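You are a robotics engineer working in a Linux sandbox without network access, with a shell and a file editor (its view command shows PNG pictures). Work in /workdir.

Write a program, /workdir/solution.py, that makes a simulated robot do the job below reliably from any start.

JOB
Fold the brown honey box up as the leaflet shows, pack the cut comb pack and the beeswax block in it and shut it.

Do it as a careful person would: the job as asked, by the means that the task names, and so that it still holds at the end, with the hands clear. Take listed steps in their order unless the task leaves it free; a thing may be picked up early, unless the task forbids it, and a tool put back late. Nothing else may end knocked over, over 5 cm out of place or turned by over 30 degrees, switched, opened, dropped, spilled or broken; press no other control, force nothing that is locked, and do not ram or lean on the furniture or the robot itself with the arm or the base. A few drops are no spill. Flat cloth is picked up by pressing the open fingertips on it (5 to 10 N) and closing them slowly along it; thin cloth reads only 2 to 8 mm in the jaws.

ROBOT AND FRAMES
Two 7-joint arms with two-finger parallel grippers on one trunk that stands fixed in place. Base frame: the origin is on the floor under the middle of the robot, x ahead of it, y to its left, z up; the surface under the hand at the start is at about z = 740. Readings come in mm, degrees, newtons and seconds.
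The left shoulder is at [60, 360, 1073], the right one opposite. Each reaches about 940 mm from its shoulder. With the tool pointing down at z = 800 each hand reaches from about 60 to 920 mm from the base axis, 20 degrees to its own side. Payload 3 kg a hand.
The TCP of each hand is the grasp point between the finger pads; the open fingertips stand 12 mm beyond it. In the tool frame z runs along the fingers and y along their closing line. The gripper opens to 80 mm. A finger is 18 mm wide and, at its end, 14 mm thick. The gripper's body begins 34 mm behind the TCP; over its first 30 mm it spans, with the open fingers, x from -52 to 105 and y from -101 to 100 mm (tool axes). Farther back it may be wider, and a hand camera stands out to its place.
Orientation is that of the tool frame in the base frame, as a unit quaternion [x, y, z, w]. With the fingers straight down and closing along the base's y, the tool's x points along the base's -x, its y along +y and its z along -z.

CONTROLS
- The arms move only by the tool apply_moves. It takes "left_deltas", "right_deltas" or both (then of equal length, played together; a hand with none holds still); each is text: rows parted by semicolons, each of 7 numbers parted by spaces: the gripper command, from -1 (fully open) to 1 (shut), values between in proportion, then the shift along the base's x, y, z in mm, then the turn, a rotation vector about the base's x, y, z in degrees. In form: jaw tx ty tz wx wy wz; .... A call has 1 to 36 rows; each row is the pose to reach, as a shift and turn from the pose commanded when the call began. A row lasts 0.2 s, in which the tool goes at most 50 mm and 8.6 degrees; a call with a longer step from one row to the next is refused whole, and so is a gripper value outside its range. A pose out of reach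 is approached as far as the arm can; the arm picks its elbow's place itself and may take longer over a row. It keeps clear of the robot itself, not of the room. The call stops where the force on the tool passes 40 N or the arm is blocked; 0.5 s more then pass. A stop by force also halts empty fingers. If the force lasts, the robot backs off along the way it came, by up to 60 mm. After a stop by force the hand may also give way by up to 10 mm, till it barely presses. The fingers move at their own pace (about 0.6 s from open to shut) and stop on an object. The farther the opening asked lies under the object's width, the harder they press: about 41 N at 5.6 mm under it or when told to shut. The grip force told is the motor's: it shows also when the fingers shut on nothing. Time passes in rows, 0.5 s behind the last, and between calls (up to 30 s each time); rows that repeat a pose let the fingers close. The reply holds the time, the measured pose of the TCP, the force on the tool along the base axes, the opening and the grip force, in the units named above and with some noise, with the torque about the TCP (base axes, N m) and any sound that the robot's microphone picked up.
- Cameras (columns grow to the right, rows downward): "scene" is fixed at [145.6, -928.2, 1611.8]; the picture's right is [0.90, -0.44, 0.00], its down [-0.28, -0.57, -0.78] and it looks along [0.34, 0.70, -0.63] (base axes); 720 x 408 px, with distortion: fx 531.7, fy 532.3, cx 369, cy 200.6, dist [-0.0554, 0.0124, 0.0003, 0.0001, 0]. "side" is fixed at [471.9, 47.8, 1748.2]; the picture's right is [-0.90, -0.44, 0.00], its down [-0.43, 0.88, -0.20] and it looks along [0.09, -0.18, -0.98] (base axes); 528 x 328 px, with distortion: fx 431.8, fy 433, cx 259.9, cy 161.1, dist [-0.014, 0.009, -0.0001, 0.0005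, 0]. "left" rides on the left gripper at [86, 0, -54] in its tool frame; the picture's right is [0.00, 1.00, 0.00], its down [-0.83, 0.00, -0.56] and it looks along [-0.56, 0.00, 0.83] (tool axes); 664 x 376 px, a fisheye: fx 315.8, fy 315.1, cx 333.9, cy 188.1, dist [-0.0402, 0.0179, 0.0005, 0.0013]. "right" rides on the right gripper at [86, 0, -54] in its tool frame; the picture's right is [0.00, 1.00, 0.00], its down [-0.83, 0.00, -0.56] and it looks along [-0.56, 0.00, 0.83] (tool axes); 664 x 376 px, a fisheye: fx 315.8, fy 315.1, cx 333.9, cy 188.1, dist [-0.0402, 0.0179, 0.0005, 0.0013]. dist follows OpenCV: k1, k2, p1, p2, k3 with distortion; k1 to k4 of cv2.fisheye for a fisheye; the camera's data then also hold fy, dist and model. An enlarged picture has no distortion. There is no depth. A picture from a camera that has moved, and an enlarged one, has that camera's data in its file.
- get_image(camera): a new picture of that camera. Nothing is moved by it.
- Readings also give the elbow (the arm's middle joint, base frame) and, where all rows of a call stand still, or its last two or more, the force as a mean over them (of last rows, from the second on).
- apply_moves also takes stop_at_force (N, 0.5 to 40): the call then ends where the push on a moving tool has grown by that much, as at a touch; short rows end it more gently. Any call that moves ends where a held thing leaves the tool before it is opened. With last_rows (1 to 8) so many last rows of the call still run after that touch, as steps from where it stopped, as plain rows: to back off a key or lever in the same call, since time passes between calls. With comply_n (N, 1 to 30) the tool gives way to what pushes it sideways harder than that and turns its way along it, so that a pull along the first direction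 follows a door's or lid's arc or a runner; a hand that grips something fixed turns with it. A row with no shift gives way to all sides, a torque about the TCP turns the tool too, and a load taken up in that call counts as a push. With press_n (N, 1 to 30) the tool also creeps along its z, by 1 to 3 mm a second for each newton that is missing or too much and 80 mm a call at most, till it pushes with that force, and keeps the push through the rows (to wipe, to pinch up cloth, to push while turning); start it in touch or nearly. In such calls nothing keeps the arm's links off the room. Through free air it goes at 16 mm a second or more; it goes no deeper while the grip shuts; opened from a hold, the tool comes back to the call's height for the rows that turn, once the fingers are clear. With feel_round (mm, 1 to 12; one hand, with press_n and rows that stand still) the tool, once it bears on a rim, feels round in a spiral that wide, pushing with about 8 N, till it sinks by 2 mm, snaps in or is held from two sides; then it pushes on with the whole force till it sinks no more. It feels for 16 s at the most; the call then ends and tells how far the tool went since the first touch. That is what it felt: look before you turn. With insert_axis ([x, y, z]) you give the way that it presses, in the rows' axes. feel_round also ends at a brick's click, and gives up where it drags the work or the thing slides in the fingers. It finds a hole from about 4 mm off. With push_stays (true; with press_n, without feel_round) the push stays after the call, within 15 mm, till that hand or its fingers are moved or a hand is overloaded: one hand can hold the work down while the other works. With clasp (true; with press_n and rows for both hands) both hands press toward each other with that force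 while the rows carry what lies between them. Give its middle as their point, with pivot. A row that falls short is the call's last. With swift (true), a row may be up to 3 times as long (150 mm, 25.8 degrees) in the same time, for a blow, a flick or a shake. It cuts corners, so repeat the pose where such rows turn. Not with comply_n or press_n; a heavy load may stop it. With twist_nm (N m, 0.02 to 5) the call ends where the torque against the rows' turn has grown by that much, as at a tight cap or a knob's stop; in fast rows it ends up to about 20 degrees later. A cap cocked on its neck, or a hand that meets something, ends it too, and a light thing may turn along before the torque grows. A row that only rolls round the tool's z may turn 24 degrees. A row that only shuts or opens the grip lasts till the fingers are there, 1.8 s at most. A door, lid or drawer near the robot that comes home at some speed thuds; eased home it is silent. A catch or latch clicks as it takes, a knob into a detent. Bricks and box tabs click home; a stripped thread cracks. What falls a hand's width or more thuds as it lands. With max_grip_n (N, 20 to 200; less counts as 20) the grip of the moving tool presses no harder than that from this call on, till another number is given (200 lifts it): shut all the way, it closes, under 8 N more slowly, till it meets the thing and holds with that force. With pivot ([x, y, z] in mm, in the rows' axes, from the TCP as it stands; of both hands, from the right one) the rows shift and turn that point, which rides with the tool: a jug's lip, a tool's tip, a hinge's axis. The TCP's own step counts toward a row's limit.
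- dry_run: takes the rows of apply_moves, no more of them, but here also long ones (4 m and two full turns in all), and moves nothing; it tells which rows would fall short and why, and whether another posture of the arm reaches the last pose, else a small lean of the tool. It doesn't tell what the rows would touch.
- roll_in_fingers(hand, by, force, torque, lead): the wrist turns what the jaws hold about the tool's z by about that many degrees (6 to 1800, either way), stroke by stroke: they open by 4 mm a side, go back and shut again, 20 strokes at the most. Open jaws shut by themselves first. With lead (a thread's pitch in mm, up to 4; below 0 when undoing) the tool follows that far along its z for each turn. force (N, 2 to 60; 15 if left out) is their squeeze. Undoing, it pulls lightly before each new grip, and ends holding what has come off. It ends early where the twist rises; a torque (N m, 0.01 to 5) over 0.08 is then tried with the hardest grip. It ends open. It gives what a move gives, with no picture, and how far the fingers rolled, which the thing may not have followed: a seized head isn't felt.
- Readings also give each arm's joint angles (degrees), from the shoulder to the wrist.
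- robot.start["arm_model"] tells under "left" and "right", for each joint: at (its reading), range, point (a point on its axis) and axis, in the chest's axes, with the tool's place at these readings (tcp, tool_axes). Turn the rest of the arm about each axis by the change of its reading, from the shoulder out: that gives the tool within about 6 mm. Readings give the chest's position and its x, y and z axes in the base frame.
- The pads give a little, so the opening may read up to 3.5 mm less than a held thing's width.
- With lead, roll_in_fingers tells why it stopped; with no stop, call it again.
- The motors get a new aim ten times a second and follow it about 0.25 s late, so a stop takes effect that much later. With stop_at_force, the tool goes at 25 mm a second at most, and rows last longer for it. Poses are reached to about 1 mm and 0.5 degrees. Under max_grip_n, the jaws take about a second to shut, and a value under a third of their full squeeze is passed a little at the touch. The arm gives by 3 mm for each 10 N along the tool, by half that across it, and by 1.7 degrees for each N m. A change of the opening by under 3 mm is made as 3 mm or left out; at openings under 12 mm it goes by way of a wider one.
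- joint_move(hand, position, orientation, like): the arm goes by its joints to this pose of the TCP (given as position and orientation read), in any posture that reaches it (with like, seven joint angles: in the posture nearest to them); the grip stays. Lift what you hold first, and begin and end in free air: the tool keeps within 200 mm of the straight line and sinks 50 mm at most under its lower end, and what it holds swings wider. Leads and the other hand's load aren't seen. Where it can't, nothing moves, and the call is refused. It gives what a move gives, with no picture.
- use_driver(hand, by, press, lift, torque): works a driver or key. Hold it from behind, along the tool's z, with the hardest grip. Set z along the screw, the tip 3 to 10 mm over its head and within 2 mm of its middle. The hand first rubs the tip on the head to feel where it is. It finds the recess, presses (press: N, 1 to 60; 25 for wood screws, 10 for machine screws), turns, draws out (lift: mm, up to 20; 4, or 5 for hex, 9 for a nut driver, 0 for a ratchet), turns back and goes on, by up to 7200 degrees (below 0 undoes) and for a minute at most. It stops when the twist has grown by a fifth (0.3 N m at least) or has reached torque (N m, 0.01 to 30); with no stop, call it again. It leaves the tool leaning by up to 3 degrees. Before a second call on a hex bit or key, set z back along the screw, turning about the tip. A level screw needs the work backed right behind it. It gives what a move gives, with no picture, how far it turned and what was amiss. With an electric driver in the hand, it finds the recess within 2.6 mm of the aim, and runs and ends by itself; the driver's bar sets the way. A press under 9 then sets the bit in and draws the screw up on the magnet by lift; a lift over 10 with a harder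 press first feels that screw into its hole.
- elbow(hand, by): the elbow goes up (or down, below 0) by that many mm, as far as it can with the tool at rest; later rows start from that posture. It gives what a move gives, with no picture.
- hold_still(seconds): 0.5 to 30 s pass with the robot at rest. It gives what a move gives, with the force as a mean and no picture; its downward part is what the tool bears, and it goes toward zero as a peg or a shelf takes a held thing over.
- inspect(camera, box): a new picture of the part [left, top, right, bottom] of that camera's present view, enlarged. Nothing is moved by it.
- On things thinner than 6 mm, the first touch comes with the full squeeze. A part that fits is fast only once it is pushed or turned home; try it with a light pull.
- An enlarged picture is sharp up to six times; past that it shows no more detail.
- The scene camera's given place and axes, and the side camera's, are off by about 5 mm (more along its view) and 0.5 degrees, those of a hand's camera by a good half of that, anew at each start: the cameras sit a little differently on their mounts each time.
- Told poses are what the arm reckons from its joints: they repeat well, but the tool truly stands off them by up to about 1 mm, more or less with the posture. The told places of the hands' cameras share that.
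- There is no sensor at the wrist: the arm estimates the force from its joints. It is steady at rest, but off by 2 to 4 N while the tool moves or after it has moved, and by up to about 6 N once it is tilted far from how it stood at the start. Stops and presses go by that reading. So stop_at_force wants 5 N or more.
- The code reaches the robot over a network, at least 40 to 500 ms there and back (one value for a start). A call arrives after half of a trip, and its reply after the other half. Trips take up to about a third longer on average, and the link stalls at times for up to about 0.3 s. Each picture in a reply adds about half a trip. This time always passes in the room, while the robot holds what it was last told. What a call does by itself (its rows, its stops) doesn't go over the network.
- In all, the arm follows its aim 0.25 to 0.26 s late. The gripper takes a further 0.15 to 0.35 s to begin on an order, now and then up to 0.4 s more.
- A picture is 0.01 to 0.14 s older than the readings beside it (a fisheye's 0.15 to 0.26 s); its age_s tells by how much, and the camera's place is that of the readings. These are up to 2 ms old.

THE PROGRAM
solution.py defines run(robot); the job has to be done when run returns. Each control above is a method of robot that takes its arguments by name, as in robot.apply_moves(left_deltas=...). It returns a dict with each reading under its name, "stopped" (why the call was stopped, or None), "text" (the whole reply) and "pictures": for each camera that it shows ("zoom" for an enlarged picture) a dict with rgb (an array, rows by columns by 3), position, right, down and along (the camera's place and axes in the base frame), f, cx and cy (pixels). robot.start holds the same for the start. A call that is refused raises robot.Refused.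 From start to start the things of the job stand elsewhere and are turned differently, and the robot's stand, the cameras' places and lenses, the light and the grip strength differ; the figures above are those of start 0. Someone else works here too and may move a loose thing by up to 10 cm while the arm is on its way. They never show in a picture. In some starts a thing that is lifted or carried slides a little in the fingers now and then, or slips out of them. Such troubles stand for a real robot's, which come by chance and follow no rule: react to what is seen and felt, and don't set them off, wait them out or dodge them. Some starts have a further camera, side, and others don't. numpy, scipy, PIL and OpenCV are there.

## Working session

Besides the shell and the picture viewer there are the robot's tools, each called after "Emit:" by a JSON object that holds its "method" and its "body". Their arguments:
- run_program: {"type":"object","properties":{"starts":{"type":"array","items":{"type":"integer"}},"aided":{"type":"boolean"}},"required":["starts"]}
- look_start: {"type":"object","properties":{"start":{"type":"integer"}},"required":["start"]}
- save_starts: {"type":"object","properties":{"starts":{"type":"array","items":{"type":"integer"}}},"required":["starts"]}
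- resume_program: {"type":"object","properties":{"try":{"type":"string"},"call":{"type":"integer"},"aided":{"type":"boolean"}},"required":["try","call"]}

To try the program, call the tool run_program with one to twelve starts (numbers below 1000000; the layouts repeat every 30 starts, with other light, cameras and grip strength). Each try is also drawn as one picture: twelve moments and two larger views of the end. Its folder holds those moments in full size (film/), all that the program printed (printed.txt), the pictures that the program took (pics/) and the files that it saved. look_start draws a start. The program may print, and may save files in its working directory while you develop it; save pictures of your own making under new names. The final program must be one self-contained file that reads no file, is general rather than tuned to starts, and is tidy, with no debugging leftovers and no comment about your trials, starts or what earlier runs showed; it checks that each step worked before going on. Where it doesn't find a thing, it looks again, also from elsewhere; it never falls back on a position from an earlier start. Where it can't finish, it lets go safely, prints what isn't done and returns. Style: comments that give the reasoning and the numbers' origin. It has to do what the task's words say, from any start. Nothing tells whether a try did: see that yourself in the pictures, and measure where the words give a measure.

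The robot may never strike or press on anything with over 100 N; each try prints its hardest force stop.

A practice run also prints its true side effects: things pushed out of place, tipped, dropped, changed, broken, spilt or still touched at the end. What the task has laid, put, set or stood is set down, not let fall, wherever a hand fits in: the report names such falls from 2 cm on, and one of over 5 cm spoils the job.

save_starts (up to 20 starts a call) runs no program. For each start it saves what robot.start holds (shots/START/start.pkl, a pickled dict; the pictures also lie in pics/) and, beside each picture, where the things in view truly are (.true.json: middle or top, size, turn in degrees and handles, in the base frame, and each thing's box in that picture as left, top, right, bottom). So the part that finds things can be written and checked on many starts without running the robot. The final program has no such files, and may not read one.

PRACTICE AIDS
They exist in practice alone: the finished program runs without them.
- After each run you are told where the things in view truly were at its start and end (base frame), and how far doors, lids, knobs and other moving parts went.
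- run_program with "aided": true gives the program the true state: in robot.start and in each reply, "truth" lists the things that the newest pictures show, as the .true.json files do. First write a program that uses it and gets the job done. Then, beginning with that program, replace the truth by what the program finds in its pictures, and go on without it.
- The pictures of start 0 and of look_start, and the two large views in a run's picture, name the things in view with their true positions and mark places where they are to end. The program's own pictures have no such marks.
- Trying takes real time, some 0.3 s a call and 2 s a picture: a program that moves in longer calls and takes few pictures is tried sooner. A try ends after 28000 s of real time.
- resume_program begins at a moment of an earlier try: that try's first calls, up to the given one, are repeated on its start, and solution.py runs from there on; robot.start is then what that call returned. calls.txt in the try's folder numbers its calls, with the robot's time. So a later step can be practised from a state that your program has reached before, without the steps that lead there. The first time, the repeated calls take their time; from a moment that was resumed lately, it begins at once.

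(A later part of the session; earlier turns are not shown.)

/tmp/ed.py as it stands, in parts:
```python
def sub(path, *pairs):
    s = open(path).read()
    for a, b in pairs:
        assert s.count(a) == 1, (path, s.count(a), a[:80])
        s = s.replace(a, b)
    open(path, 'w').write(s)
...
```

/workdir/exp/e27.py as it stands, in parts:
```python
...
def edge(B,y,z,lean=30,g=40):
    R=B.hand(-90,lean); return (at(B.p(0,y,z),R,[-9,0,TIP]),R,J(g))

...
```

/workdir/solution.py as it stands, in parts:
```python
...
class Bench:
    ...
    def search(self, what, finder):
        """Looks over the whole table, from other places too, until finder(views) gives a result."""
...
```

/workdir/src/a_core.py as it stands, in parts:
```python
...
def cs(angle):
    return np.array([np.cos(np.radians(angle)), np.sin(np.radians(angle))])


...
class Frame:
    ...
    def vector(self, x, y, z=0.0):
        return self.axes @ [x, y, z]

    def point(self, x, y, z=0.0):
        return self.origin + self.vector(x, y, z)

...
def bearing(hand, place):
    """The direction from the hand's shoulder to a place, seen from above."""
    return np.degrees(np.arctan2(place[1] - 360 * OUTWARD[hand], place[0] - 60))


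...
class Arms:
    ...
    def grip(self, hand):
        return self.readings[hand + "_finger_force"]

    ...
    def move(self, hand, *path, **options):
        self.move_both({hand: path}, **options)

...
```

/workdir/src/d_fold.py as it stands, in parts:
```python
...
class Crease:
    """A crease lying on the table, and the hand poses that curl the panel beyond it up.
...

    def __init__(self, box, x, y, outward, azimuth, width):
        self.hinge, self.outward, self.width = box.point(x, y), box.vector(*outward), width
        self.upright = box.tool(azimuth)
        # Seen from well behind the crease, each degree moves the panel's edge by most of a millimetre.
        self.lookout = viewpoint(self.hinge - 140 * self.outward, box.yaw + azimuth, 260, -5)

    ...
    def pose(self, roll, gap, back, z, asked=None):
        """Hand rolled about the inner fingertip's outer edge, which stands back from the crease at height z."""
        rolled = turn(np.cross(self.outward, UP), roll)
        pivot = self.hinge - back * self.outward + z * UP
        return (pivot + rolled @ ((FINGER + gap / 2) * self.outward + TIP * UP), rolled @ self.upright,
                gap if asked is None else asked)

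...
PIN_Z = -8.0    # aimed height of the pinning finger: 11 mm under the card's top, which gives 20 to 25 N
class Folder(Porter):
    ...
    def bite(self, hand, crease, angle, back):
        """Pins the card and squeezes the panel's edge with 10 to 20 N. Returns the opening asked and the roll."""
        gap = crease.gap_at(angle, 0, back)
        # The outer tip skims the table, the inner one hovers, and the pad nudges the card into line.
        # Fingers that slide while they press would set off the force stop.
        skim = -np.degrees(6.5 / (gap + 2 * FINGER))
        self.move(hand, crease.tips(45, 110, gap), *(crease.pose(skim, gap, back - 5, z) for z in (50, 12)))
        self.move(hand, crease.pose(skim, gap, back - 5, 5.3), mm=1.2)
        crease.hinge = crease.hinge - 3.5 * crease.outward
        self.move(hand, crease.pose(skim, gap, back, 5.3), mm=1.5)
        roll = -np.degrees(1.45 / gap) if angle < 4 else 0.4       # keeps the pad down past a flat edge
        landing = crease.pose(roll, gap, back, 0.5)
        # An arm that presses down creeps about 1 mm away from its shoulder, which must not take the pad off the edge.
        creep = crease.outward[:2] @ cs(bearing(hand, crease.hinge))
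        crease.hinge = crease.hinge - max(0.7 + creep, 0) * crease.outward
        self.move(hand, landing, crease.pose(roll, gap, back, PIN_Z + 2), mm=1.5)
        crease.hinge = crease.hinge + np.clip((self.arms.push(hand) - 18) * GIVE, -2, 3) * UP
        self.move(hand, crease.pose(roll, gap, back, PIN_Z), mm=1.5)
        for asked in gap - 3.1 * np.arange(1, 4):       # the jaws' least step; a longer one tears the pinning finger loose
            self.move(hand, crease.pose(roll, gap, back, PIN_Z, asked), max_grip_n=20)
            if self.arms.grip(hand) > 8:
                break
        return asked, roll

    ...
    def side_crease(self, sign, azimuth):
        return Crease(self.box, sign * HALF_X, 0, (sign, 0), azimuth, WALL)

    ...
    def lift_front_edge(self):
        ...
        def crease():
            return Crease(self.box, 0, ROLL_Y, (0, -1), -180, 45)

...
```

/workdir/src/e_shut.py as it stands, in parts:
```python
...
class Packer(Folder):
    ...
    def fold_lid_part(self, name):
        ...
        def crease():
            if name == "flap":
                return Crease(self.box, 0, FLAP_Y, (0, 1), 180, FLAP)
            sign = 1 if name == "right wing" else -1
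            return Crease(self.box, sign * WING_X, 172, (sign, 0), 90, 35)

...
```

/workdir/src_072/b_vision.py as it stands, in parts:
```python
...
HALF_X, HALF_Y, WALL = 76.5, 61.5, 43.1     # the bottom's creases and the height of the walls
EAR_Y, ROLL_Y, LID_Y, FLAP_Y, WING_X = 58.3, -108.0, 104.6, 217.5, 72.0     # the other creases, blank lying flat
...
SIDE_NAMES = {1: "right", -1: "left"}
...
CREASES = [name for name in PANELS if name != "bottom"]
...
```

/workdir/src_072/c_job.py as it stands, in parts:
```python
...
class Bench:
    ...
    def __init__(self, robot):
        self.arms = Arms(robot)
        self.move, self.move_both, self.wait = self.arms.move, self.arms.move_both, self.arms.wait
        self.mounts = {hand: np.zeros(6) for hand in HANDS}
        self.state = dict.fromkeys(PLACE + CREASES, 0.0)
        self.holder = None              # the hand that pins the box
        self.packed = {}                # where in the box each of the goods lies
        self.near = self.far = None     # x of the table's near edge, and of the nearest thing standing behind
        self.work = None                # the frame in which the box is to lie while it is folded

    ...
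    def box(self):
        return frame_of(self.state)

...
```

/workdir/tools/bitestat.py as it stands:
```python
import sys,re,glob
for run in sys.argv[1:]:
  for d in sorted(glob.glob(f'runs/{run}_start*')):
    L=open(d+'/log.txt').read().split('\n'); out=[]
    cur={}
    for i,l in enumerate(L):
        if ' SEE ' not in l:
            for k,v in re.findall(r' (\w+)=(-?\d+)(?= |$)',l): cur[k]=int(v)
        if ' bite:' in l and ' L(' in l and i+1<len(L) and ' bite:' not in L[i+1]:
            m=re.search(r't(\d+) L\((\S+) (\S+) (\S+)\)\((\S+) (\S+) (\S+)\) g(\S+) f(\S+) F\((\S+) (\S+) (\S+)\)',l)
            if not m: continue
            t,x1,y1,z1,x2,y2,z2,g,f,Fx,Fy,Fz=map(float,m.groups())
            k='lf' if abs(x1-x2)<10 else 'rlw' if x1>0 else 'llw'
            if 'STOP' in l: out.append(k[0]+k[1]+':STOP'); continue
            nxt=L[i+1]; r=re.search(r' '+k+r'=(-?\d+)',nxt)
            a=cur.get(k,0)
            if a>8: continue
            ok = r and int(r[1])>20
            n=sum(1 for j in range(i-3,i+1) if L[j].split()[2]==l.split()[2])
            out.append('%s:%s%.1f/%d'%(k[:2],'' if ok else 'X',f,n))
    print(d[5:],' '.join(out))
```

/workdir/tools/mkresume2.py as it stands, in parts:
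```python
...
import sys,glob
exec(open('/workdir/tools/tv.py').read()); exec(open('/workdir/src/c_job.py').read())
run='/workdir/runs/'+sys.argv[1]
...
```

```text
truly, parts that move: brown honey box left lid wing turns from 90 (shut) to 0 (open) degrees: 0 at the start, 0 to 164 on the way, 96.2 at the end; brown honey box right front ear turns from 90 (shut) to 0 (open) degrees: -0 at the start, -26.2 to 143.7 on the way, 89.5 at the end; brown honey box left back ear turns from 90 (shut) to 0 (open) degrees: 0 at the start, -30.1 to 158.2 on the way, 89.3 at the end; brown honey box lid turns from 90 (shut) to 0 (open) degrees: -0 at the start, -2.1 to 93 on the way, 93 at the end; brown honey box lid flap turns from 90 (shut) to 0 (open) degrees: 0 at the start, 0 to 128.1 on the way, 86.4 at the end; brown honey box back wall turns from 90 (shut) to 0 (open) degrees: -0 at the start, -0.3 to 90.7 on the way, 87.1 at the end; brown honey box right side turns from 90 (shut) to 0 (open) degrees: 0 at the start, 0 to 147.7 on the way, 89.6 at the end; brown honey box left side turns from 90 (shut) to 0 (open) degrees: 0 at the start, 0 to 149 on the way, 89.6 at the end
setting the comb pack aside: stopped in row 19 (right hand): the held thing left the tool; the commanded pose is now the measured one
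folding the flap: stopped in row 8 (left hand): the force on the tool passed its limit at 40 N (the readings are from after the stop); the commanded pose is now the measured one
The box is folded, packed and shut.

start 88: the program ran to its end; ended at 1536 s after 650 calls; force stops 1, the hardest at 40 N; side effects: none; picture: runs/074_start88/film.png
truly, at the start (base frame, mm): brown honey box middle [544.0, -92.0, 741.0], turned 104.0 degrees; cut comb pack middle [515.0, 209.0, 750.0], turned 146.0 degrees; brown honey box inside top [542.0, -92.0, 743.0], turned 104.0 degrees; beeswax block middle [624.0, -321.0, 748.0], turned -73.0 degrees; brown honey box left side middle [568.0, -187.0, 741.0], turned to -0.0 degrees (shut 90.0, open 0.0); brown honey box left back ear middle [488.0, -207.0, 741.0], turned to 0.0 degrees (shut 90.0, open 0.0); brown honey box left front ear middle [651.0, -166.0, 741.0], turned to -0.0 degrees (shut 90.0, open 0.0); brown honey box left lid wing middle [407.0, -217.0, 741.0], turned to 0.0 degrees (shut 90.0, open 0.0); brown honey box right front ear middle [602.0, 24.0, 741.0], turned to -0.0 degrees (shut 90.0, open 0.0); brown honey box back wall middle [463.0, -112.0, 741.0], turned to -0.0 degrees (shut 90.0, open 0.0); brown honey box front wall middle [625.0, -71.0, 741.0], turned to -0.0 degrees (shut 90.0, open 0.0); brown honey box right side middle [520.0, 3.0, 741.0], turned to 0.0 degrees (shut 90.0, open 0.0); brown honey box lid middle [388.0, -132.0, 741.0], turned to -0.0 degrees (shut 90.0, open 0.0); brown honey box wall top middle [649.0, -65.0, 741.0], turned to -0.0 degrees (shut 90.0, open 0.0); brown honey box inner wall middle [673.0, -59.0, 741.0], turned to 0.0 degrees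 (shut 90.0, open 0.0); brown honey box lid flap middle [316.0, -150.0, 741.0], turned to -0.0 degrees (shut 90.0, open 0.0)
truly, at the end (base frame, mm): brown honey box middle [548.0, -65.0, 741.0], turned -6.0 degrees; cut comb pack middle [512.0, -58.0, 753.0], turned 84.0 degrees; brown honey box inside top [548.0, -63.0, 743.0], turned -6.0 degrees; beeswax block middle [570.0, -62.0, 751.0], turned -96.0 degrees; brown honey box wall top middle [541.0, -123.0, 785.0], turned to 85.4 degrees (shut 90.0, open 0.0); brown honey box left front ear middle [492.0, -117.0, 763.0], turned to 89.5 degrees (shut 90.0, open 0.0); brown honey box front wall middle [541.0, -126.0, 763.0], turned to 89.3 degrees (shut 90.0, open 0.0); brown honey box inner wall middle [542.0, -119.0, 764.0], turned to 93.6 degrees (shut 90.0, open 0.0); brown honey box lid flap middle [542.0, -115.0, 767.0], turned to 86.2 degrees (shut 90.0, open 0.0); brown honey box right front ear middle [590.0, -128.0, 763.0], turned to 89.5 degrees (shut 90.0, open 0.0)
truly, parts that move: brown honey box left side turns from 90 (shut) to 0 (open) degrees: -0 at the start, -0 to 148.6 on the way, 89.5 at the end; brown honey box left back ear turns from 90 (shut) to 0 (open) degrees: 0 at the start, -28.6 to 146.1 on the way, 89.3 at the end; brown honey box left front ear turns from 90 (shut) to 0 (open) degrees: -0 at the start, -28 to 153.1 on the way, 89.5 at the end; brown honey box left lid wing turns from 90 (shut) to 0 (open) degrees: 0 at the start, 0 to 158.6 on the way, 93.1 at the end; brown honey box right front ear turns from 90 (shut) to 0 (open) degrees: -0 at the start, -24.3 to 148.7 on the way, 89.5 at the end; brown honey box back wall turns from 90 (shut) to 0 (open) degrees: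 -0 at the start, -0.3 to 90.6 on the way, 87.1 at the end; brown honey box front wall turns from 90 (shut) to 0 (open) degrees: -0 at the start, -0.1 to 97.6 on the way, 89.3 at the end; brown honey box right side turns from 90 (shut) to 0 (open) degrees: 0 at the start, 0 to 147 on the way, 89.6 at the end
folding the left wing: stopped in row 2 (left hand): the force on the tool passed its limit at 40 N (the readings are from after the stop); the commanded pose is now the measured one
The box is folded, packed and shut.

start 89: the program ran to its end; ended at 1576 s after 628 calls; force stops 1, the hardest at 40 N; side effects: none; picture: runs/074_start89/film.png
truly, at the start (base frame, mm): brown honey box middle [600.0, -17.0, 741.0], turned -74.0 degrees; cut comb pack middle [606.0, 234.0, 750.0], turned -32.0 degrees; brown honey box inside top [602.0, -17.0, 743.0], turned -74.0 degrees; beeswax block middle [471.0, -196.0, 748.0], turned 176.0 degrees; brown honey box left back ear middle [653.0, 99.0, 741.0], turned to 0.0 degrees (shut 90.0, open 0.0); brown honey box left side middle [574.0, 77.0, 741.0], turned to 0.0 degrees (shut 90.0, open 0.0); brown honey box right front ear middle [544.0, -135.0, 741.0], turned to -0.0 degrees (shut 90.0, open 0.0); brown honey box left lid wing middle [734.0, 111.0, 741.0], turned to 0.0 degrees (shut 90.0, open 0.0); brown honey box left front ear middle [492.0, 54.0, 741.0], turned to -0.0 degrees (shut 90.0, open 0.0); brown honey box inner wall middle [472.0, -53.0, 741.0], turned to 0.0 degrees (shut 90.0, open 0.0); brown honey box wall top middle [496.0, -47.0, 741.0], turned to -0.0 degrees (shut 90.0, open 0.0); brown honey box front wall middle [520.0, -40.0, 741.0], turned to -0.0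 degrees (shut 90.0, open 0.0); brown honey box right side middle [627.0, -112.0, 741.0], turned to 0.0 degrees (shut 90.0, open 0.0); brown honey box back wall middle [680.0, 5.0, 741.0], turned to -0.0 degrees (shut 90.0, open 0.0); brown honey box lid middle [755.0, 26.0, 741.0], turned to -0.0 degrees (shut 90.0, open 0.0); brown honey box right back ear middle [706.0, -89.0, 741.0], turned to 0.0 degrees (shut 90.0, open 0.0)
truly, at the end (base frame, mm): brown honey box middle [546.0, -43.0, 741.0], turned 1.0 degrees; cut comb pack middle [510.0, -42.0, 753.0], turned -88.0 degrees; brown honey box inside top [546.0, -41.0, 743.0], turned 1.0 degrees; beeswax block middle [568.0, -39.0, 751.0], turned -88.0 degrees; brown honey box left front ear middle [498.0, -103.0, 763.0], turned to 89.5 degrees (shut 90.0, open 0.0); brown honey box wall top middle [547.0, -102.0, 785.0], turned to 85.4 degrees (shut 90.0, open 0.0); brown honey box front wall middle [547.0, -105.0, 763.0], turned to 89.3 degrees (shut 90.0, open 0.0); brown honey box inner wall middle [547.0, -98.0, 764.0], turned to 93.6 degrees (shut 90.0, open 0.0); brown honey box lid flap middle [547.0, -93.0, 768.0], turned to 86.6 degrees (shut 90.0, open 0.0)
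truly, parts that move: brown honey box left back ear turns from 90 (shut) to 0 (open) degrees: 0 at the start, -29.1 to 151.2 on the way, 89.3 at the end; brown honey box left side turns from 90 (shut) to 0 (open) degrees: 0 at the start, 0 to 148.7 on the way, 89.5 at the end; brown honey box right front ear turns from 90 (shut) to 0 (open) degrees: -0 at the start, -23.4 to 144.4 on the way, 89.5 at the end; brown honey box left lid wing turns from 90 (shut) to 0 (open) degrees: 0 at the start, 0 to 163.3 on the way, 95.2 at the end; brown honey box left front ear turns from 90 (shut) to 0 (open) degrees: -0 at the start, -28.4 to 150.6 on the way, 89.5 at the end; brown honey box inner wall turns from 90 (shut) to 0 (open) degrees: 0 at the start, -0.3 to 121.2 on the way, 93.6 at the end; brown honey box wall top turns from 90 (shut) to 0 (open) degrees: -0 at the start, -0.4 to 87.3 on the way, 85.4 at the end; brown honey box front wall turns from 90 (shut) to 0 (open) degrees: -0 at the start, -0.1 to 95.9 on the way, 89.3 at the end
folding the right wing: stopped in row 1 (left hand): the force on the tool passed its limit at 40 N (the readings are from after the stop); the commanded pose is now the measured one
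The box is folded, packed and shut.

start 90: the program ran to its end; ended at 1445 s after 637 calls; force stops 2, the hardest at 40 N; side effects: none; picture: runs/074_start90/film.png
truly, at the start (base frame, mm): brown honey box middle [515.0, -39.0, 741.0], turned -77.0 degrees; cut comb pack middle [624.0, 174.0, 750.0], turned 3.0 degrees; brown honey box inside top [516.0, -38.0, 743.0], turned -77.0 degrees; beeswax block middle [462.0, -265.0, 748.0], turned 157.0 degrees; brown honey box right front ear middle [453.0, -153.0, 741.0], turned to -0.0 degrees (shut 90.0, open 0.0); brown honey box right side middle [536.0, -135.0, 741.0], turned to 0.0 degrees (shut 90.0, open 0.0); brown honey box left back ear middle [574.0, 75.0, 741.0], turned to 0.0 degrees (shut 90.0, open 0.0); brown honey box left side middle [493.0, 57.0, 741.0], turned to 0.0 degrees (shut 90.0, open 0.0); brown honey box front wall middle [433.0, -57.0, 741.0], turned to -0.0 degrees (shut 90.0, open 0.0); brown honey box wall top middle [409.0, -63.0, 741.0], turned to -0.0 degrees (shut 90.0, open 0.0); brown honey box right back ear middle [617.0, -116.0, 741.0], turned to 0.0 degrees (shut 90.0, open 0.0); brown honey box inner wall middle [385.0, -68.0, 741.0], turned to -0.0 degrees (shut 90.0, open 0.0); brown honey box left lid wing middle [655.0, 83.0, 741.0], turned to 0.0 degrees (shut 90.0, open 0.0); brown honey box left front ear middle [410.0, 38.0, 741.0], turned to -0.0 degrees (shut 90.0, open 0.0); brown honey box back wall middle [596.0, -20.0, 741.0], turned to -0.0 degrees (shut 90.0, open 0.0); brown honey box lid middle [672.0, -3.0, 741.0], turned to -0.0 degrees (shut 90.0, open 0.0)
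truly, at the end (base frame, mm): brown honey box middle [545.0, -66.0, 741.0], turned 0.0 degrees; cut comb pack middle [509.0, -61.0, 753.0], turned -91.0 degrees; brown honey box inside top [545.0, -64.0, 743.0], turned 0.0 degrees; beeswax block middle [568.0, -61.0, 751.0], turned -90.0 degrees; brown honey box left front ear middle [495.0, -124.0, 763.0], turned to 89.5 degrees (shut 90.0, open 0.0); brown honey box wall top middle [545.0, -124.0, 785.0], turned to 85.2 degrees (shut 90.0, open 0.0); brown honey box front wall middle [545.0, -127.0, 763.0], turned to 89.3 degrees (shut 90.0, open 0.0); brown honey box inner wall middle [545.0, -120.0, 764.0], turned to 93.8 degrees (shut 90.0, open 0.0); brown honey box lid flap middle [545.0, -116.0, 766.0], turned to 85.8 degrees (shut 90.0, open 0.0); brown honey box right front ear middle [595.0, -124.0, 763.0], turned to 89.5 degrees (shut 90.0, open 0.0); brown honey box left side middle [468.0, -66.0, 763.0], turned to 89.5 degrees (shut 90.0, open 0.0); brown honey box left lid wing middle [475.0, -61.0, 768.0], turned to 95.6 degrees (shut 90.0, open 0.0)
truly, parts that move: brown honey box right front ear turns from 90 (shut) to 0 (open) degrees: -0 at the start, -23.2 to 145.4 on the way, 89.5 at the end; brown honey box right side turns from 90 (shut) to 0 (open) degrees: 0 at the start, 0 to 146.7 on the way, 89.7 at the end; brown honey box left back ear turns from 90 (shut) to 0 (open) degrees: 0 at the start, -30.9 to 153.5 on the way, 89.3 at the end; brown honey box left side turns from 90 (shut) to 0 (open) degrees: 0 at the start, 0 to 149.3 on the way, 89.5 at the end; brown honey box front wall turns from 90 (shut) to 0 (open) degrees: -0 at the start, -0 to 95.3 on the way, 89.3 at the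 end; brown honey box wall top turns from 90 (shut) to 0 (open) degrees: -0 at the start, -0.4 to 87.3 on the way, 85.2 at the end; brown honey box right back ear turns from 90 (shut) to 0 (open) degrees: 0 at the start, -23.6 to 154.4 on the way, 89.6 at the end; brown honey box inner wall turns from 90 (shut) to 0 (open) degrees: -0 at the start, -0.2 to 121 on the way, 93.8 at the end
folding the flap: stopped in row 5 (left hand): the force on the tool passed its limit at 40 N (the readings are from after the stop); the commanded pose is now the measured one
folding the flap: stopped in row 8 (left hand): the force on the tool passed its limit at 40 N (the readings are from after the stop); the commanded pose is now the measured one
The box is folded, packed and shut.

start 91: the program ran to its end; ended at 1424 s after 590 calls; force stops 0; side effects: none; picture: runs/074_start91/film.png
truly, at the start (base frame, mm): brown honey box middle [507.0, 99.0, 741.0], turned -113.0 degrees; cut comb pack middle [499.0, 313.0, 750.0], turned -132.0 degrees; brown honey box inside top [508.0, 98.0, 743.0], turned -113.0 degrees; beeswax block middle [479.0, -99.0, 748.0], turned -107.0 degrees; brown honey box right back ear middle [544.0, -24.0, 741.0], turned to 0.0 degrees (shut 90.0, open 0.0); brown honey box right lid wing middle [622.0, -47.0, 741.0], turned to 0.0 degrees (shut 90.0, open 0.0); brown honey box right side middle [468.0, 9.0, 741.0], turned to 0.0 degrees (shut 90.0, open 0.0); brown honey box left front ear middle [468.0, 222.0, 741.0], turned to -0.0 degrees (shut 90.0, open 0.0); brown honey box back wall middle [583.0, 65.0, 741.0], turned to -0.0 degrees (shut 90.0, open 0.0); brown honey box lid middle [655.0, 34.0, 741.0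], turned to -0.0 degrees (shut 90.0, open 0.0); brown honey box right front ear middle [390.0, 43.0, 741.0], turned to -0.0 degrees (shut 90.0, open 0.0); brown honey box left side middle [546.0, 189.0, 741.0], turned to 0.0 degrees (shut 90.0, open 0.0); brown honey box lid flap middle [722.0, 5.0, 741.0], turned to 0.0 degrees (shut 90.0, open 0.0); brown honey box inner wall middle [385.0, 151.0, 741.0], turned to 0.0 degrees (shut 90.0, open 0.0); brown honey box wall top middle [408.0, 142.0, 741.0], turned to -0.0 degrees (shut 90.0, open 0.0); brown honey box front wall middle [430.0, 132.0, 741.0], turned to -0.0 degrees (shut 90.0, open 0.0)
truly, at the end (base frame, mm): brown honey box middle [479.0, -60.0, 741.0], turned 1.0 degrees; cut comb pack middle [443.0, -57.0, 753.0], turned -89.0 degrees; brown honey box inside top [479.0, -59.0, 743.0], turned 1.0 degrees; beeswax block middle [501.0, -55.0, 751.0], turned -89.0 degrees; brown honey box wall top middle [480.0, -119.0, 785.0], turned to 86.3 degrees (shut 90.0, open 0.0); brown honey box left front ear middle [431.0, -120.0, 763.0], turned to 89.5 degrees (shut 90.0, open 0.0); brown honey box front wall middle [480.0, -122.0, 763.0], turned to 89.3 degrees (shut 90.0, open 0.0); brown honey box inner wall middle [480.0, -115.0, 764.0], turned to 92.8 degrees (shut 90.0, open 0.0); brown honey box lid flap middle [480.0, -111.0, 767.0], turned to 86.2 degrees (shut 90.0, open 0.0); brown honey box right front ear middle [530.0, -118.0, 763.0], turned to 89.5 degrees (shut 90.0, open 0.0); brown honey box left side middle [402.0, -62.0, 763.0], turned to 89.5 degrees (shut 90.0, open 0.0); brown honey box lid middle [479.0, -53.0, 784.0], turned to 93.2 degrees (shut 90.0, open 0.0); brown honey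 box left lid wing middle [409.0, -57.0, 768.0], turned to 96.5 degrees (shut 90.0, open 0.0)
truly, parts that move: brown honey box right back ear turns from 90 (shut) to 0 (open) degrees: 0 at the start, -24.5 to 154 on the way, 89.6 at the end; brown honey box right lid wing turns from 90 (shut) to 0 (open) degrees: 0 at the start, 0 to 157.3 on the way, 88.1 at the end; brown honey box right side turns from 90 (shut) to 0 (open) degrees: 0 at the start, 0 to 147 on the way, 89.8 at the end; brown honey box left front ear turns from 90 (shut) to 0 (open) degrees: -0 at the start, -32.1 to 151.5 on the way, 89.5 at the end; brown honey box back wall turns from 90 (shut) to 0 (open) degrees: -0 at the start, -0.3 to 90.6 on the way, 87.1 at the end; brown honey box lid turns from 90 (shut) to 0 (open) degrees: -0 at the start, -2.1 to 93.2 on the way, 93.2 at the end; brown honey box right front ear turns from 90 (shut) to 0 (open) degrees: -0 at the start, -24.1 to 144.1 on the way, 89.5 at the end; brown honey box left side turns from 90 (shut) to 0 (open) degrees: 0 at the start, 0 to 149.7 on the way, 89.5 at the end
The box is folded, packed and shut.

start 92: the program ran to its end; ended at 1496 s after 593 calls; force stops 1, the hardest at 40 N; side effects: none; picture: runs/074_start92/film.png
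truly, at the start (base frame, mm): brown honey box middle [577.0, -33.0, 741.0], turned -58.0 degrees; cut comb pack middle [516.0, 313.0, 750.0], turned -32.0 degrees; brown honey box inside top [579.0, -32.0, 743.0], turned -58.0 degrees; beeswax block middle [757.0, -168.0, 748.0], turned -11.0 degrees; brown honey box right front ear middle [556.0, -161.0, 741.0], turned to -0.0 degrees (shut 90.0, open 0.0); brown honey box inner wall middle [465.0, -103.0, 741.0], turned to 0.0 degrees (shut 90.0, open 0.0); brown honey box wall top middle [485.0, -90.0, 741.0], turned to -0.0 degrees (shut 90.0, open 0.0); brown honey box front wall middle [507.0, -77.0, 741.0], turned to -0.0 degrees (shut 90.0, open 0.0); brown honey box right side middle [629.0, -116.0, 741.0], turned to 0.0 degrees (shut 90.0, open 0.0); brown honey box left back ear middle [596.0, 94.0, 741.0], turned to 0.0 degrees (shut 90.0, open 0.0); brown honey box left lid wing middle [670.0, 128.0, 741.0], turned to 0.0 degrees (shut 90.0, open 0.0); brown honey box left front ear middle [453.0, 6.0, 741.0], turned to -0.0 degrees (shut 90.0, open 0.0); brown honey box left side middle [526.0, 51.0, 741.0], turned to 0.0 degrees (shut 90.0, open 0.0); brown honey box right back ear middle [699.0, -72.0, 741.0], turned to 0.0 degrees (shut 90.0, open 0.0); brown honey box back wall middle [648.0, 11.0, 741.0], turned to -0.0 degrees (shut 90.0, open 0.0); brown honey box lid middle [714.0, 52.0, 741.0], turned to -0.0 degrees (shut 90.0, open 0.0)
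truly, at the end (base frame, mm): brown honey box middle [523.0, -61.0, 741.0], turned -2.0 degrees; cut comb pack middle [486.0, -54.0, 753.0], turned -94.0 degrees; brown honey box inside top [523.0, -59.0, 743.0], turned -2.0 degrees; beeswax block middle [545.0, -56.0, 751.0], turned 88.0 degrees; brown honey box wall top middle [520.0, -119.0, 785.0], turned to 85.3 degrees (shut 90.0, open 0.0); brown honey box left front ear middle [471.0, -117.0, 763.0], turned to 89.5 degrees (shut 90.0, open 0.0); brown honey box front wall middle [520.0, -123.0, 763.0], turned to 89.3 degrees (shut 90.0, open 0.0); brown honey box inner wall middle [521.0, -116.0, 764.0], turned to 93.7 degrees (shut 90.0, open 0.0); brown honey box lid flap middle [521.0, -111.0, 767.0], turned to 86.4 degrees (shut 90.0, open 0.0)
truly, parts that move: brown honey box right front ear turns from 90 (shut) to 0 (open) degrees: -0 at the start, -25.4 to 144.8 on the way, 89.5 at the end; brown honey box inner wall turns from 90 (shut) to 0 (open) degrees: 0 at the start, -0.3 to 120 on the way, 93.7 at the end; brown honey box wall top turns from 90 (shut) to 0 (open) degrees: -0 at the start, -0.5 to 87.2 on the way, 85.3 at the end; brown honey box front wall turns from 90 (shut) to 0 (open) degrees: -0 at the start, -0 to 95.9 on the way, 89.3 at the end; brown honey box right side turns from 90 (shut) to 0 (open) degrees: 0 at the start, 0 to 147.5 on the way, 89.6 at the end; brown honey box left back ear turns from 90 (shut) to 0 (open) degrees: 0 at the start, -27.8 to 154.6 on the way, 89.3 at the end; brown honey box left lid wing turns from 90 (shut) to 0 (open) degrees: 0 at the start, 0 to 164 on the way, 96 at the end; brown honey box left front ear turns from 90 (shut) to 0 (open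) degrees: -0 at the start, -27.8 to 149.5 on the way, 89.5 at the end
lifting the left side: stopped in row 4 (right hand): the force on the tool passed its limit at 40 N (the readings are from after the stop); the commanded pose is now the measured one
locking the front wall: right hand out of reach, approached as far as the arm can: row 1 (row 1: the arm can't take that pose from this posture; short by 0.0 mm and 3.0 degrees)
The box is folded, packed and shut.

start 93: the program ran to its end; ended at 1716 s after 652 calls; force stops 1, the hardest at 40 N; side effects: none; picture: runs/074_start93/film.png
truly, at the start (base frame, mm): brown honey box middle [538.0, 86.0, 741.0], turned -99.0 degrees; cut comb pack middle [524.0, 250.0, 750.0], turned -168.0 degrees; brown honey box inside top [539.0, 86.0, 743.0], turned -99.0 degrees; beeswax block middle [471.0, -151.0, 748.0], turned -34.0 degrees; brown honey box left front ear middle [469.0, 197.0, 741.0], turned to -0.0 degrees (shut 90.0, open 0.0); brown honey box left side middle [553.0, 183.0, 741.0], turned to 0.0 degrees (shut 90.0, open 0.0); brown honey box wall top middle [431.0, 104.0, 741.0], turned to -0.0 degrees (shut 90.0, open 0.0); brown honey box front wall middle [455.0, 100.0, 741.0], turned to -0.0 degrees (shut 90.0, open 0.0); brown honey box inner wall middle [407.0, 108.0, 741.0], turned to 0.0 degrees (shut 90.0, open 0.0); brown honey box right side middle [522.0, -10.0, 741.0], turned to 0.0 degrees (shut 90.0, open 0.0); brown honey box left back ear middle [635.0, 170.0, 741.0], turned to 0.0 degrees (shut 90.0, open 0.0); brown honey box right back ear middle [603.0, -23.0, 741.0], turned to 0.0 degrees (shut 90.0, open 0.0); brown honey box right front ear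 middle [438.0, 3.0, 741.0], turned to -0.0 degrees (shut 90.0, open 0.0); brown honey box right lid wing middle [685.0, -26.0, 741.0], turned to 0.0 degrees (shut 90.0, open 0.0); brown honey box back wall middle [620.0, 73.0, 741.0], turned to -0.0 degrees (shut 90.0, open 0.0); brown honey box left lid wing middle [713.0, 147.0, 741.0], turned to 0.0 degrees (shut 90.0, open 0.0)
truly, at the end (base frame, mm): brown honey box middle [502.0, -59.0, 741.0], turned 0.0 degrees; cut comb pack middle [464.0, -57.0, 753.0], turned -91.0 degrees; brown honey box inside top [502.0, -58.0, 743.0], turned 0.0 degrees; beeswax block middle [523.0, -57.0, 751.0], turned -91.0 degrees; brown honey box wall top middle [501.0, -118.0, 785.0], turned to 87.1 degrees (shut 90.0, open 0.0); brown honey box left front ear middle [452.0, -117.0, 763.0], turned to 89.5 degrees (shut 90.0, open 0.0); brown honey box front wall middle [501.0, -121.0, 763.0], turned to 89.3 degrees (shut 90.0, open 0.0); brown honey box inner wall middle [501.0, -114.0, 764.0], turned to 92.0 degrees (shut 90.0, open 0.0); brown honey box lid flap middle [502.0, -109.0, 764.0], turned to 85.2 degrees (shut 90.0, open 0.0); brown honey box right front ear middle [551.0, -118.0, 763.0], turned to 89.6 degrees (shut 90.0, open 0.0); brown honey box left side middle [425.0, -59.0, 763.0], turned to 89.8 degrees (shut 90.0, open 0.0)
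truly, parts that move: brown honey box left front ear turns from 90 (shut) to 0 (open) degrees: -0 at the start, -25.7 to 145.2 on the way, 89.5 at the end; brown honey box left side turns from 90 (shut) to 0 (open) degrees: 0 at the start, 0 to 147.5 on the way, 89.8 at the end; brown honey box wall top turns from 90 (shut) to 0 (open) degrees: -0 at the start, -0.4 to 87.8 on the way, 87.1 at the end; brown honey box front wall turns from 90 (shut) to 0 (open) degrees: -0 at the start, -0.2 to 95.9 on the way, 89.3 at the end; brown honey box inner wall turns from 90 (shut) to 0 (open) degrees: 0 at the start, 0 to 108.8 on the way, 92 at the end; brown honey box right side turns from 90 (shut) to 0 (open) degrees: 0 at the start, 0 to 160.1 on the way, 90.5 at the end; brown honey box left back ear turns from 90 (shut) to 0 (open) degrees: 0 at the start, -26.1 to 159.1 on the way, 90 at the end; brown honey box right back ear turns from 90 (shut) to 0 (open) degrees: 0 at the start, -68.5 to 150.6 on the way, 89.4 at the end
lifting the right side: stopped in row 2 (right hand): the force on the tool passed its limit at 40 N (the readings are from after the stop); the commanded pose is now the measured one
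shutting the lid: the fingers have slipped off the front wall
The box is folded, packed and shut.
```

```bash
cd /workdir; cp -r src src_074; python3 tools/bitestat3.py 074; for s in 74 82 84 85 86 87 88 89 90 91 92 93; do echo -n "$s: "; grep -E "act:13(1|2|3|4)[0-9]|push_lid" runs/074_start$s/log.txt | grep -oE " t[0-9]+| bw=[0-9]+" | tr -d '\n' | sed -E 's/( t0)+/ ./g' | cut -c1-150; echo; done | grep -v '^$'; grep -h -B1 "can't take" runs/074_start92/log.txt | sed -E 's/ +/ /g' | cut -c1-230; grep -E "rbe=-[4-9]" runs/074_start93/log.txt | sed -E 's/ +/ /g' | cut -c1-200 | head -4; grep -A3 "hold_front:11" runs/074_start93/log.txt | sed -E 's/ +/ /g' | cut -c1-150 | grep hold_front | tail -6
```

```text
                       n  Fo2  Fo3  Fo4  Fz4  dg5  f
iw  flat sq  ok     12  3.2  5.5  5.5 23.7 -0.2 10.3  Fo3 sd 1.5
iw  up   sq  ok      3  2.0  3.7  4.3 23.3 -0.3 11.4  Fo3 sd 1.7
lf  flat sq  ok     12  3.9  6.3  6.4 25.2 -0.2 11.2  Fo3 sd 1.6
lf  up   sq  ok     12  3.8  5.8  6.5 24.0 -0.5 11.4  Fo3 sd 1.5
llw flat sq  miss    1  7.0 10.0 10.0 27.0 -0.2  9.3  Fo3 sd 0.0
llw flat sq  ok     11  5.4  8.8  8.7 25.8 -0.2 10.3  Fo3 sd 1.5
llw up   sq  ok     12  6.2  8.8  9.2 23.8 -0.3 11.9  Fo3 sd 2.0
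ls  flat any miss    4  2.8  1.0  0.0 23.2 -1.0  9.6  Fo3 sd 1.9
ls  flat any ok      4  3.0  3.2  3.2 23.5 -0.4 10.1  Fo3 sd 1.3
ls  flat sq  miss    3  3.7  7.0  6.7 25.0 -0.3  8.6  Fo3 sd 0.8
ls  flat sq  ok      8  3.6  6.5  7.0 24.1 -0.2 10.5  Fo3 sd 1.4
ls  up   any ok      4  3.5  2.0  2.0 21.5 -0.4 12.6  Fo3 sd 1.2
ls  up   sq  ok      8  4.0  5.8  6.8 21.9 -0.3 12.5  Fo3 sd 2.1
rlw flat sq  miss   10  2.7  0.3 -0.9 23.8 -0.7  8.9  Fo3 sd 1.7
rlw flat sq  ok     12  2.8  0.9 -0.2 23.8 -0.6 11.5  Fo3 sd 1.7
rlw up   sq  ok     12  3.3  2.0  1.2 22.4 -0.6 10.5  Fo3 sd 2.0
rlw up   sq  stop5   1  3.0  1.0  0.0 23.0 -0.7  nan  Fo3 sd 0.0
rs  flat any miss    3  1.7 -0.7 -2.3 21.7 -0.7  8.6  Fo3 sd 0.5
rs  flat any ok      8  2.5  4.6  5.8 22.5 -0.3 11.8  Fo3 sd 2.5
rs  flat any stopS   2  2.5  3.0  3.5 22.0 -0.4 10.0  Fo3 sd 3.0
rs  flat sq  miss    2  2.0 -1.0 -2.5 23.5 -0.6  9.5  Fo3 sd 2.0
rs  flat sq  ok      4  2.0 -0.5 -2.5 22.2 -0.9 10.4  Fo3 sd 1.8
rs  up   any miss    3  1.3  5.3  8.7 19.3 -0.1 10.5  Fo3 sd 0.5
rs  up   any ok      9  3.2  4.1  5.2 21.0 -0.7  9.8  Fo3 sd 2.9
rs  up   sq  miss    1  6.0  0.0 -1.0 21.0 -0.6  8.8  Fo3 sd 0.0
rs  up   sq  ok      4  2.2 -0.5 -1.8 21.8 -0.8 12.3  Fo3 sd 0.9
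74:  . t16 t16 t16 . bw=8 . bw=53 . bw=91 . bw=5 . bw=0 . bw=6 . t7 t7 t7 . bw=73 t1 bw=91 . t1 bw=91 t1
82:  . t17 t17 t17 . bw=8 . bw=54 . bw=90 . bw=6 . bw=0 . bw=6 . t8 t8 t8 . t2 bw=72 t3 bw=91 . t2 bw=91 t2
84:  . t16 t16 t16 . bw=8 . bw=54 . bw=90 . bw=5 . bw=0 . bw=6 . t8 t8 t8 . t2 bw=71 t3 bw=91 . t2 bw=91 t1
85:  . t17 t17 t17 . bw=8 . bw=9 . bw=56 . bw=90 . bw=6 . bw=0 . bw=6 . t8 t8 t8 . t2 bw=73 t3 bw=91 . bw=91 t2
86:  . t16 t16 t16 . bw=8 . bw=54 . bw=90 . bw=6 . bw=0 . bw=6 . t8 t8 t8 . t2 bw=71 t2 bw=91 . bw=91 t1
87:  . t16 t16 t16 . bw=8 . bw=53 . bw=90 . bw=6 . bw=0 . bw=6 . t8 t7 t7 . t2 bw=72 t2 bw=91 . bw=91 t1
88:  . t16 t16 t16 . bw=7 . bw=8 . bw=48 . bw=83 . bw=2 . bw=0 . bw=6 . t4 t3 t3 . bw=69 . bw=91 . t2 bw=91 .
89:  . t16 t16 t16 . bw=8 t1 . bw=53 . bw=90 . bw=6 . bw=0 . bw=6 . t7 t7 t7 . bw=71 t1 bw=91 . t1 bw=91 t1
90:  . t17 t17 t17 . bw=8 . bw=53 . bw=90 . bw=6 . bw=0 . bw=6 . t9 t9 t9 . t2 bw=71 t3 bw=91 . bw=91 t2
91:  . t16 t16 t16 . bw=8 . bw=53 . bw=90 . bw=5 . bw=0 . bw=6 . t7 t8 t7 . t2 bw=72 t2 bw=91 . bw=91 t1
92:  . t17 t17 t17 . bw=8 . bw=54 . bw=89 . bw=6 . bw=0 . bw=6 . t9 t9 t9 . t2 bw=71 t3 bw=91 . bw=91 t1
93:  . t17 t17 t17 . bw=8 . bw=54 . bw=91 . bw=6 . bw=0 . bw=6 . t8 t8 t8 . t2 bw=70 t3 bw=91 . t2 bw=91 t2
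300 734.7 lock_front:1117 box 523 -39 742 y-1.5 t0 LF20 R(0.2 -63.4 11.9)(0.2 -54.2 11.9) g9.2 f21.8 F(-3 -8 19) fw=90 
301 737.0 lock_front:1119 box 523 -39 741 y-1.5 t0 LF21 R(0.5 -68.9 12.9)(0.5 -48.4 12.8) g20.5 f0.1 F(-1 -2 5) iw=100 wt=79 [ 18 32 8 129 -12 19 -56] [ 29 37 -2 112 15 52 17] right hand out of reach, approached as far as the arm 
153 357.5 act:980 box 480 -45 741 y-0.7 t0 LF21 R(49.0 -2.2 22.8)(-11.7 -2.1 21.2) g60.8 f4.0 F(6 -2 14) fw=0 rs=142 lbe=1 rbe=-8 rfe=-8 
170 417.3 act:982 box 480 -45 741 y-0.7 t0 LF22 RF11 hold_still rs=160 rbe=-68 rfe=-68 
608 1586.9 hold_front:1181 box 501 -57 741 y1.0 t0 R(17.8 -55.4 57.5)(-21.8 -55.2 57.5) g39.6 f0.1 F(-1 -2 1) 
609 1589.3 hold_front:1182 box 501 -57 741 y1.0 t0 R(18.0 -55.6 49.4)(-21.6 -55.4 49.5) g39.6 f0.3 F(-1 -2 6) 
610 1591.8 hold_front:1183 box 501 -57 741 y1.0 t0 hold_still 
623 1628.4 hold_front:1181 box 501 -56 741 y1.0 t0 R(18.1 -54.1 57.7)(-21.5 -53.7 57.6) g39.6 f0.0 F(-0 -0 2) 
624 1631.0 hold_front:1182 box 501 -56 741 y1.0 t0 R(18.4 -55.1 50.9)(-21.6 -54.6 50.9) g40.0 f0.9 F(-2 -1 11) 
625 1633.4 hold_front:1183 box 501 -56 741 y1.0 t0 RF11 hold_still 
```

```bash
cd /workdir && python3 tools/bitestat.py 074 && python3 - <<'EOF'
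exec(open('tools/ed.py').read())
sub('src/d_fold.py',
('''    def __init__(self, box, x, y, outward, azimuth, width):
        self.hinge, self.outward, self.width = box.point(x, y), box.vector(*outward), width
''','''    def __init__(self, name, box, x, y, outward, azimuth, width):
        self.name, self.hinge, self.outward, self.width = name, box.point(x, y), box.vector(*outward), width
'''),
('''        # An arm that presses down creeps about 1 mm away from its shoulder, which must not take the pad off the edge.
        creep = crease.outward[:2] @ cs(bearing(hand, crease.hinge))
        crease.hinge = crease.hinge - max(0.7 + creep, 0) * crease.outward
''','''        # An arm that presses down creeps some 2 mm away from its shoulder. The pad has to keep leaning on the edge.
        creep = 2.2 * crease.outward[:2] @ cs(bearing(hand, crease.hinge))
        crease.hinge = crease.hinge - max(1.3 + creep, 0) * crease.outward
'''),
('''        for asked in gap - 3.1 * np.arange(1, 4):       # the jaws' least step; a longer one tears the pinning finger loose
            self.move(hand, crease.pose(roll, gap, back, PIN_Z, asked), max_grip_n=20)
            if self.arms.grip(hand) > 8:
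''','''        enough = min(8 + 2 * self.bites[crease.name], 12) if angle < 4 else 8     # harder each time a flat edge has got away
        self.bites[crease.name] += 1
        for asked in gap - 3.1 * np.arange(1, 4):       # the jaws' least step; a longer one tears the pinning finger loose
            self.move(hand, crease.pose(roll, gap, back, PIN_Z, asked), max_grip_n=20)
            if self.arms.grip(hand) > enough:
'''),
('squeezes the panel\'s edge with 10 to 20 N','squeezes the panel\'s edge with 8 to 16 N'),
('return Crease(self.box, sign * HALF_X, 0, (sign, 0), azimuth, WALL)','return Crease(SIDE_NAMES[sign] + " side", self.box, sign * HALF_X, 0, (sign, 0), azimuth, WALL)'),
('return Crease(self.box, 0, ROLL_Y,','return Crease("inner wall", self.box, 0, ROLL_Y,'))
sub('src/e_shut.py',
('return Crease(self.box, 0, FLAP_Y,','return Crease(name, self.box, 0, FLAP_Y,'),
('return Crease(self.box, sign * WING_X,','return Crease(name, self.box, sign * WING_X,'))
sub('src/c_job.py',
('''        self.holder = None              # the hand that pins the box
''','''        self.bites = dict.fromkeys(CREASES, 0)      # how often each panel's edge has been gripped
        self.holder = None              # the hand that pins the box
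'''))
EOF
./mkd; timeout 500 python3 dev/smoke.py 2>&1 | tail -2
```

```text
074_start74 rl:12.0/2 ll:9.7/1 lf:14.8/2
074_start82 rl:X9.4/1 rl:X9.7/1 rl:X8.2/1 rl:X9.3/1 rl:10.4/1 ll:9.6/1 lf:10.7/1
074_start84 rl:X8.3/1 rl:X8.5/1 rl:X8.7/1 rl:8.4/1 ll:X9.3/1 lf:8.9/1
074_start85 rl:15.6/2 ll:8.2/1 lf:14.5/2
074_start86 rl:X11.3/1 ll:12.1/1 lf:12.0/1
074_start87 rl:X8.6/1 rl:8.2/1 ll:9.8/1 lf:9.0/1
074_start88 rl:X9.3/2 rl:X9.0/2 rl:14.4/3 ll:12.1/2 lf:8.1/1
074_start89 rl:12.3/2 rl:STOP ll:11.9/2 lf:9.9/2
074_start90 rl:14.0/2 ll:8.1/1 lf:13.3/2
074_start91 rl:10.5/1 ll:10.5/1 lf:11.4/1
074_start92 rl:12.7/2 ll:12.7/2 lf:12.9/2
074_start93 rl:8.2/1 ll:8.9/1 lf:8.6/1
Stopped: no success with pushing the comb pack aside. Not done: pack the goods, shut the lid.
time 1169.0999999999997 calls 617
```

```bash
cd /workdir && cat src/[a-e]_*.py > solution.py && cp -r src src_075 && python3 - <<'EOF'
import ast,re
s=open('solution.py').read(); t=ast.parse(s)
names=[n.name for n in ast.walk(t) if isinstance(n,(ast.FunctionDef,ast.ClassDef))]
for n in t.body:
    if isinstance(n,ast.Assign):
        names+= [x.id for tg in n.targets for x in ast.walk(tg) if isinstance(x,ast.Name)]
print('unused:',[n for n in set(names) if len(re.findall(r'\b'+n+r'\b',s))<2])
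print('lines',s.count('\n'),'longest',max(map(len,s.split('\n'))))
print([l.strip() for l in s.split('\n') if re.search(r'(?i)trial|start \d|earlier run|debug|todo|open\(|truth',l)])
EOF
sed -n '/    def push_lid/,/    # Step 7/p' solution.py
```

```text
unused: []
lines 1514 longest 128
['def cover(trial):', 'corners = pieces(trial)', 'def pieces_for(trial):', 'view.set_mount(trial[-6:])', 'return box_pieces({**state, **dict(zip(names, trial))})', 'def misses(trial):', 'corners = np.vstack(pieces_for(trial))']
    def push_lid(self, last):
        """Pins the box and pushes the lid up from behind until it stands at last degrees to the table.

        The back wall takes most of the turn until it meets the ears. Returns the way the hand went."""
        first, lid = max(self.lid_angle(), 22), self.state["lid"]
        wall = first - lid
        path = [self.pushing_lid(wall - 8, lid)]
        for angle in steps(first - 1, last, 5):
            raised = min(90, wall + 0.85 * (angle - first))
            path.append(self.pushing_lid(raised, angle - raised))
        behind = shifted(path[0], self.box.vector(0, 55))
        self.move("left", self.behind_lid(290, 160, 25))
        holding, z = self.front_hold, 41
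        if self.state["flap"] < 45:     # the back wall's crease is still stiff enough to tip a pinned box
            holding, z = self.side_hold, 22
            self.hold_side()
        elif first < 135:       # beyond that the flap hangs over the front wall, and the push is a downward one
            self.hold_front()
        # The fingers get under a lid that stands at 22 degrees. One that lies lower is lifted by tipping the box.
        tipping = [holding(z, angle) for angle in np.linspace(0, 0.75 * (first - self.lid_angle()), 6)]
        if self.lid_angle() < 22:
            self.move("right", *tipping, mm=1)
        self.move("left", behind, mm=25)
        self.move("left", path[0], mm=10)
        if self.lid_angle() < 22:
            self.move("right", *tipping[::-1], mm=1)
        if self.holder:     # some 10 N more, against the crease's moment
            self.move("right", holding(z - 4.5), mm=1.3)
        self.move("left", *path[1:], mm=5)
        return [behind] + path

    # Step 6: the back wall.

    def square_back_ears(self):
        """An ear that rests at under 80 degrees sticks out over the back wall, which then jams under its edge.
        Now that the front wall holds the sides up, the ears can be bent far enough to rest square."""
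        waiting = list(SIDE_NAMES)

        def act():
            self.move("left", self.box.tip(0, 100, 120, 90, gap=44))
            self.hold_front()
            while waiting:
                self.sweep_ear(1, waiting[0], 45, 148)
                self.state[SIDE_NAMES[waiting.pop(0)] + " back ear"] = spring_back(152)
            self.move("left", self.box.tip(0, 160, 140, 90))
            self.let_go()

        self.fold("squaring the back ears", lambda: not waiting, act, self.look_at_lid, tries=4)

    def fold_back_wall(self, last):
        """Stands the back wall against the ears; it springs back to half way.
        The lid is pushed to last degrees, as its own crease gives by 10 to 15 degrees meanwhile."""
        def act():
            path = self.push_lid(min(last + self.state["lid"], 130))
            self.wait(2)
            self.move("left", *path[::-1], mm=12)
            self.move("left", self.behind_lid(290, 160, 20))
            self.state["back wall"] = spring_back(80)
            self.let_go()

        self.fold("raising the back wall", lambda: self.state["back wall"] > 35, act, self.look_at_lid, tries=5)

    # Step 7: the lid's wings and flap.
```

```bash
cd /workdir && grep -c "candidate" src/b_vision.py; sed -i 's/\btrial\b/candidate/g' src/b_vision.py && cp src/b_vision.py src_075/ && cat src/[a-e]_*.py > solution.py && python3 -c "import ast;ast.parse(open('solution.py').read())" && grep -n "candidate" solution.py | cut -c1-140
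```

```text
0
358:    def cover(candidate):
359:        corners = pieces(candidate)
462:    def pieces_for(candidate):
465:                view.set_mount(candidate[-6:])
466:        return box_pieces({**state, **dict(zip(names, candidate))})
468:    def misses(candidate):
469:        corners = np.vstack(pieces_for(candidate))
```

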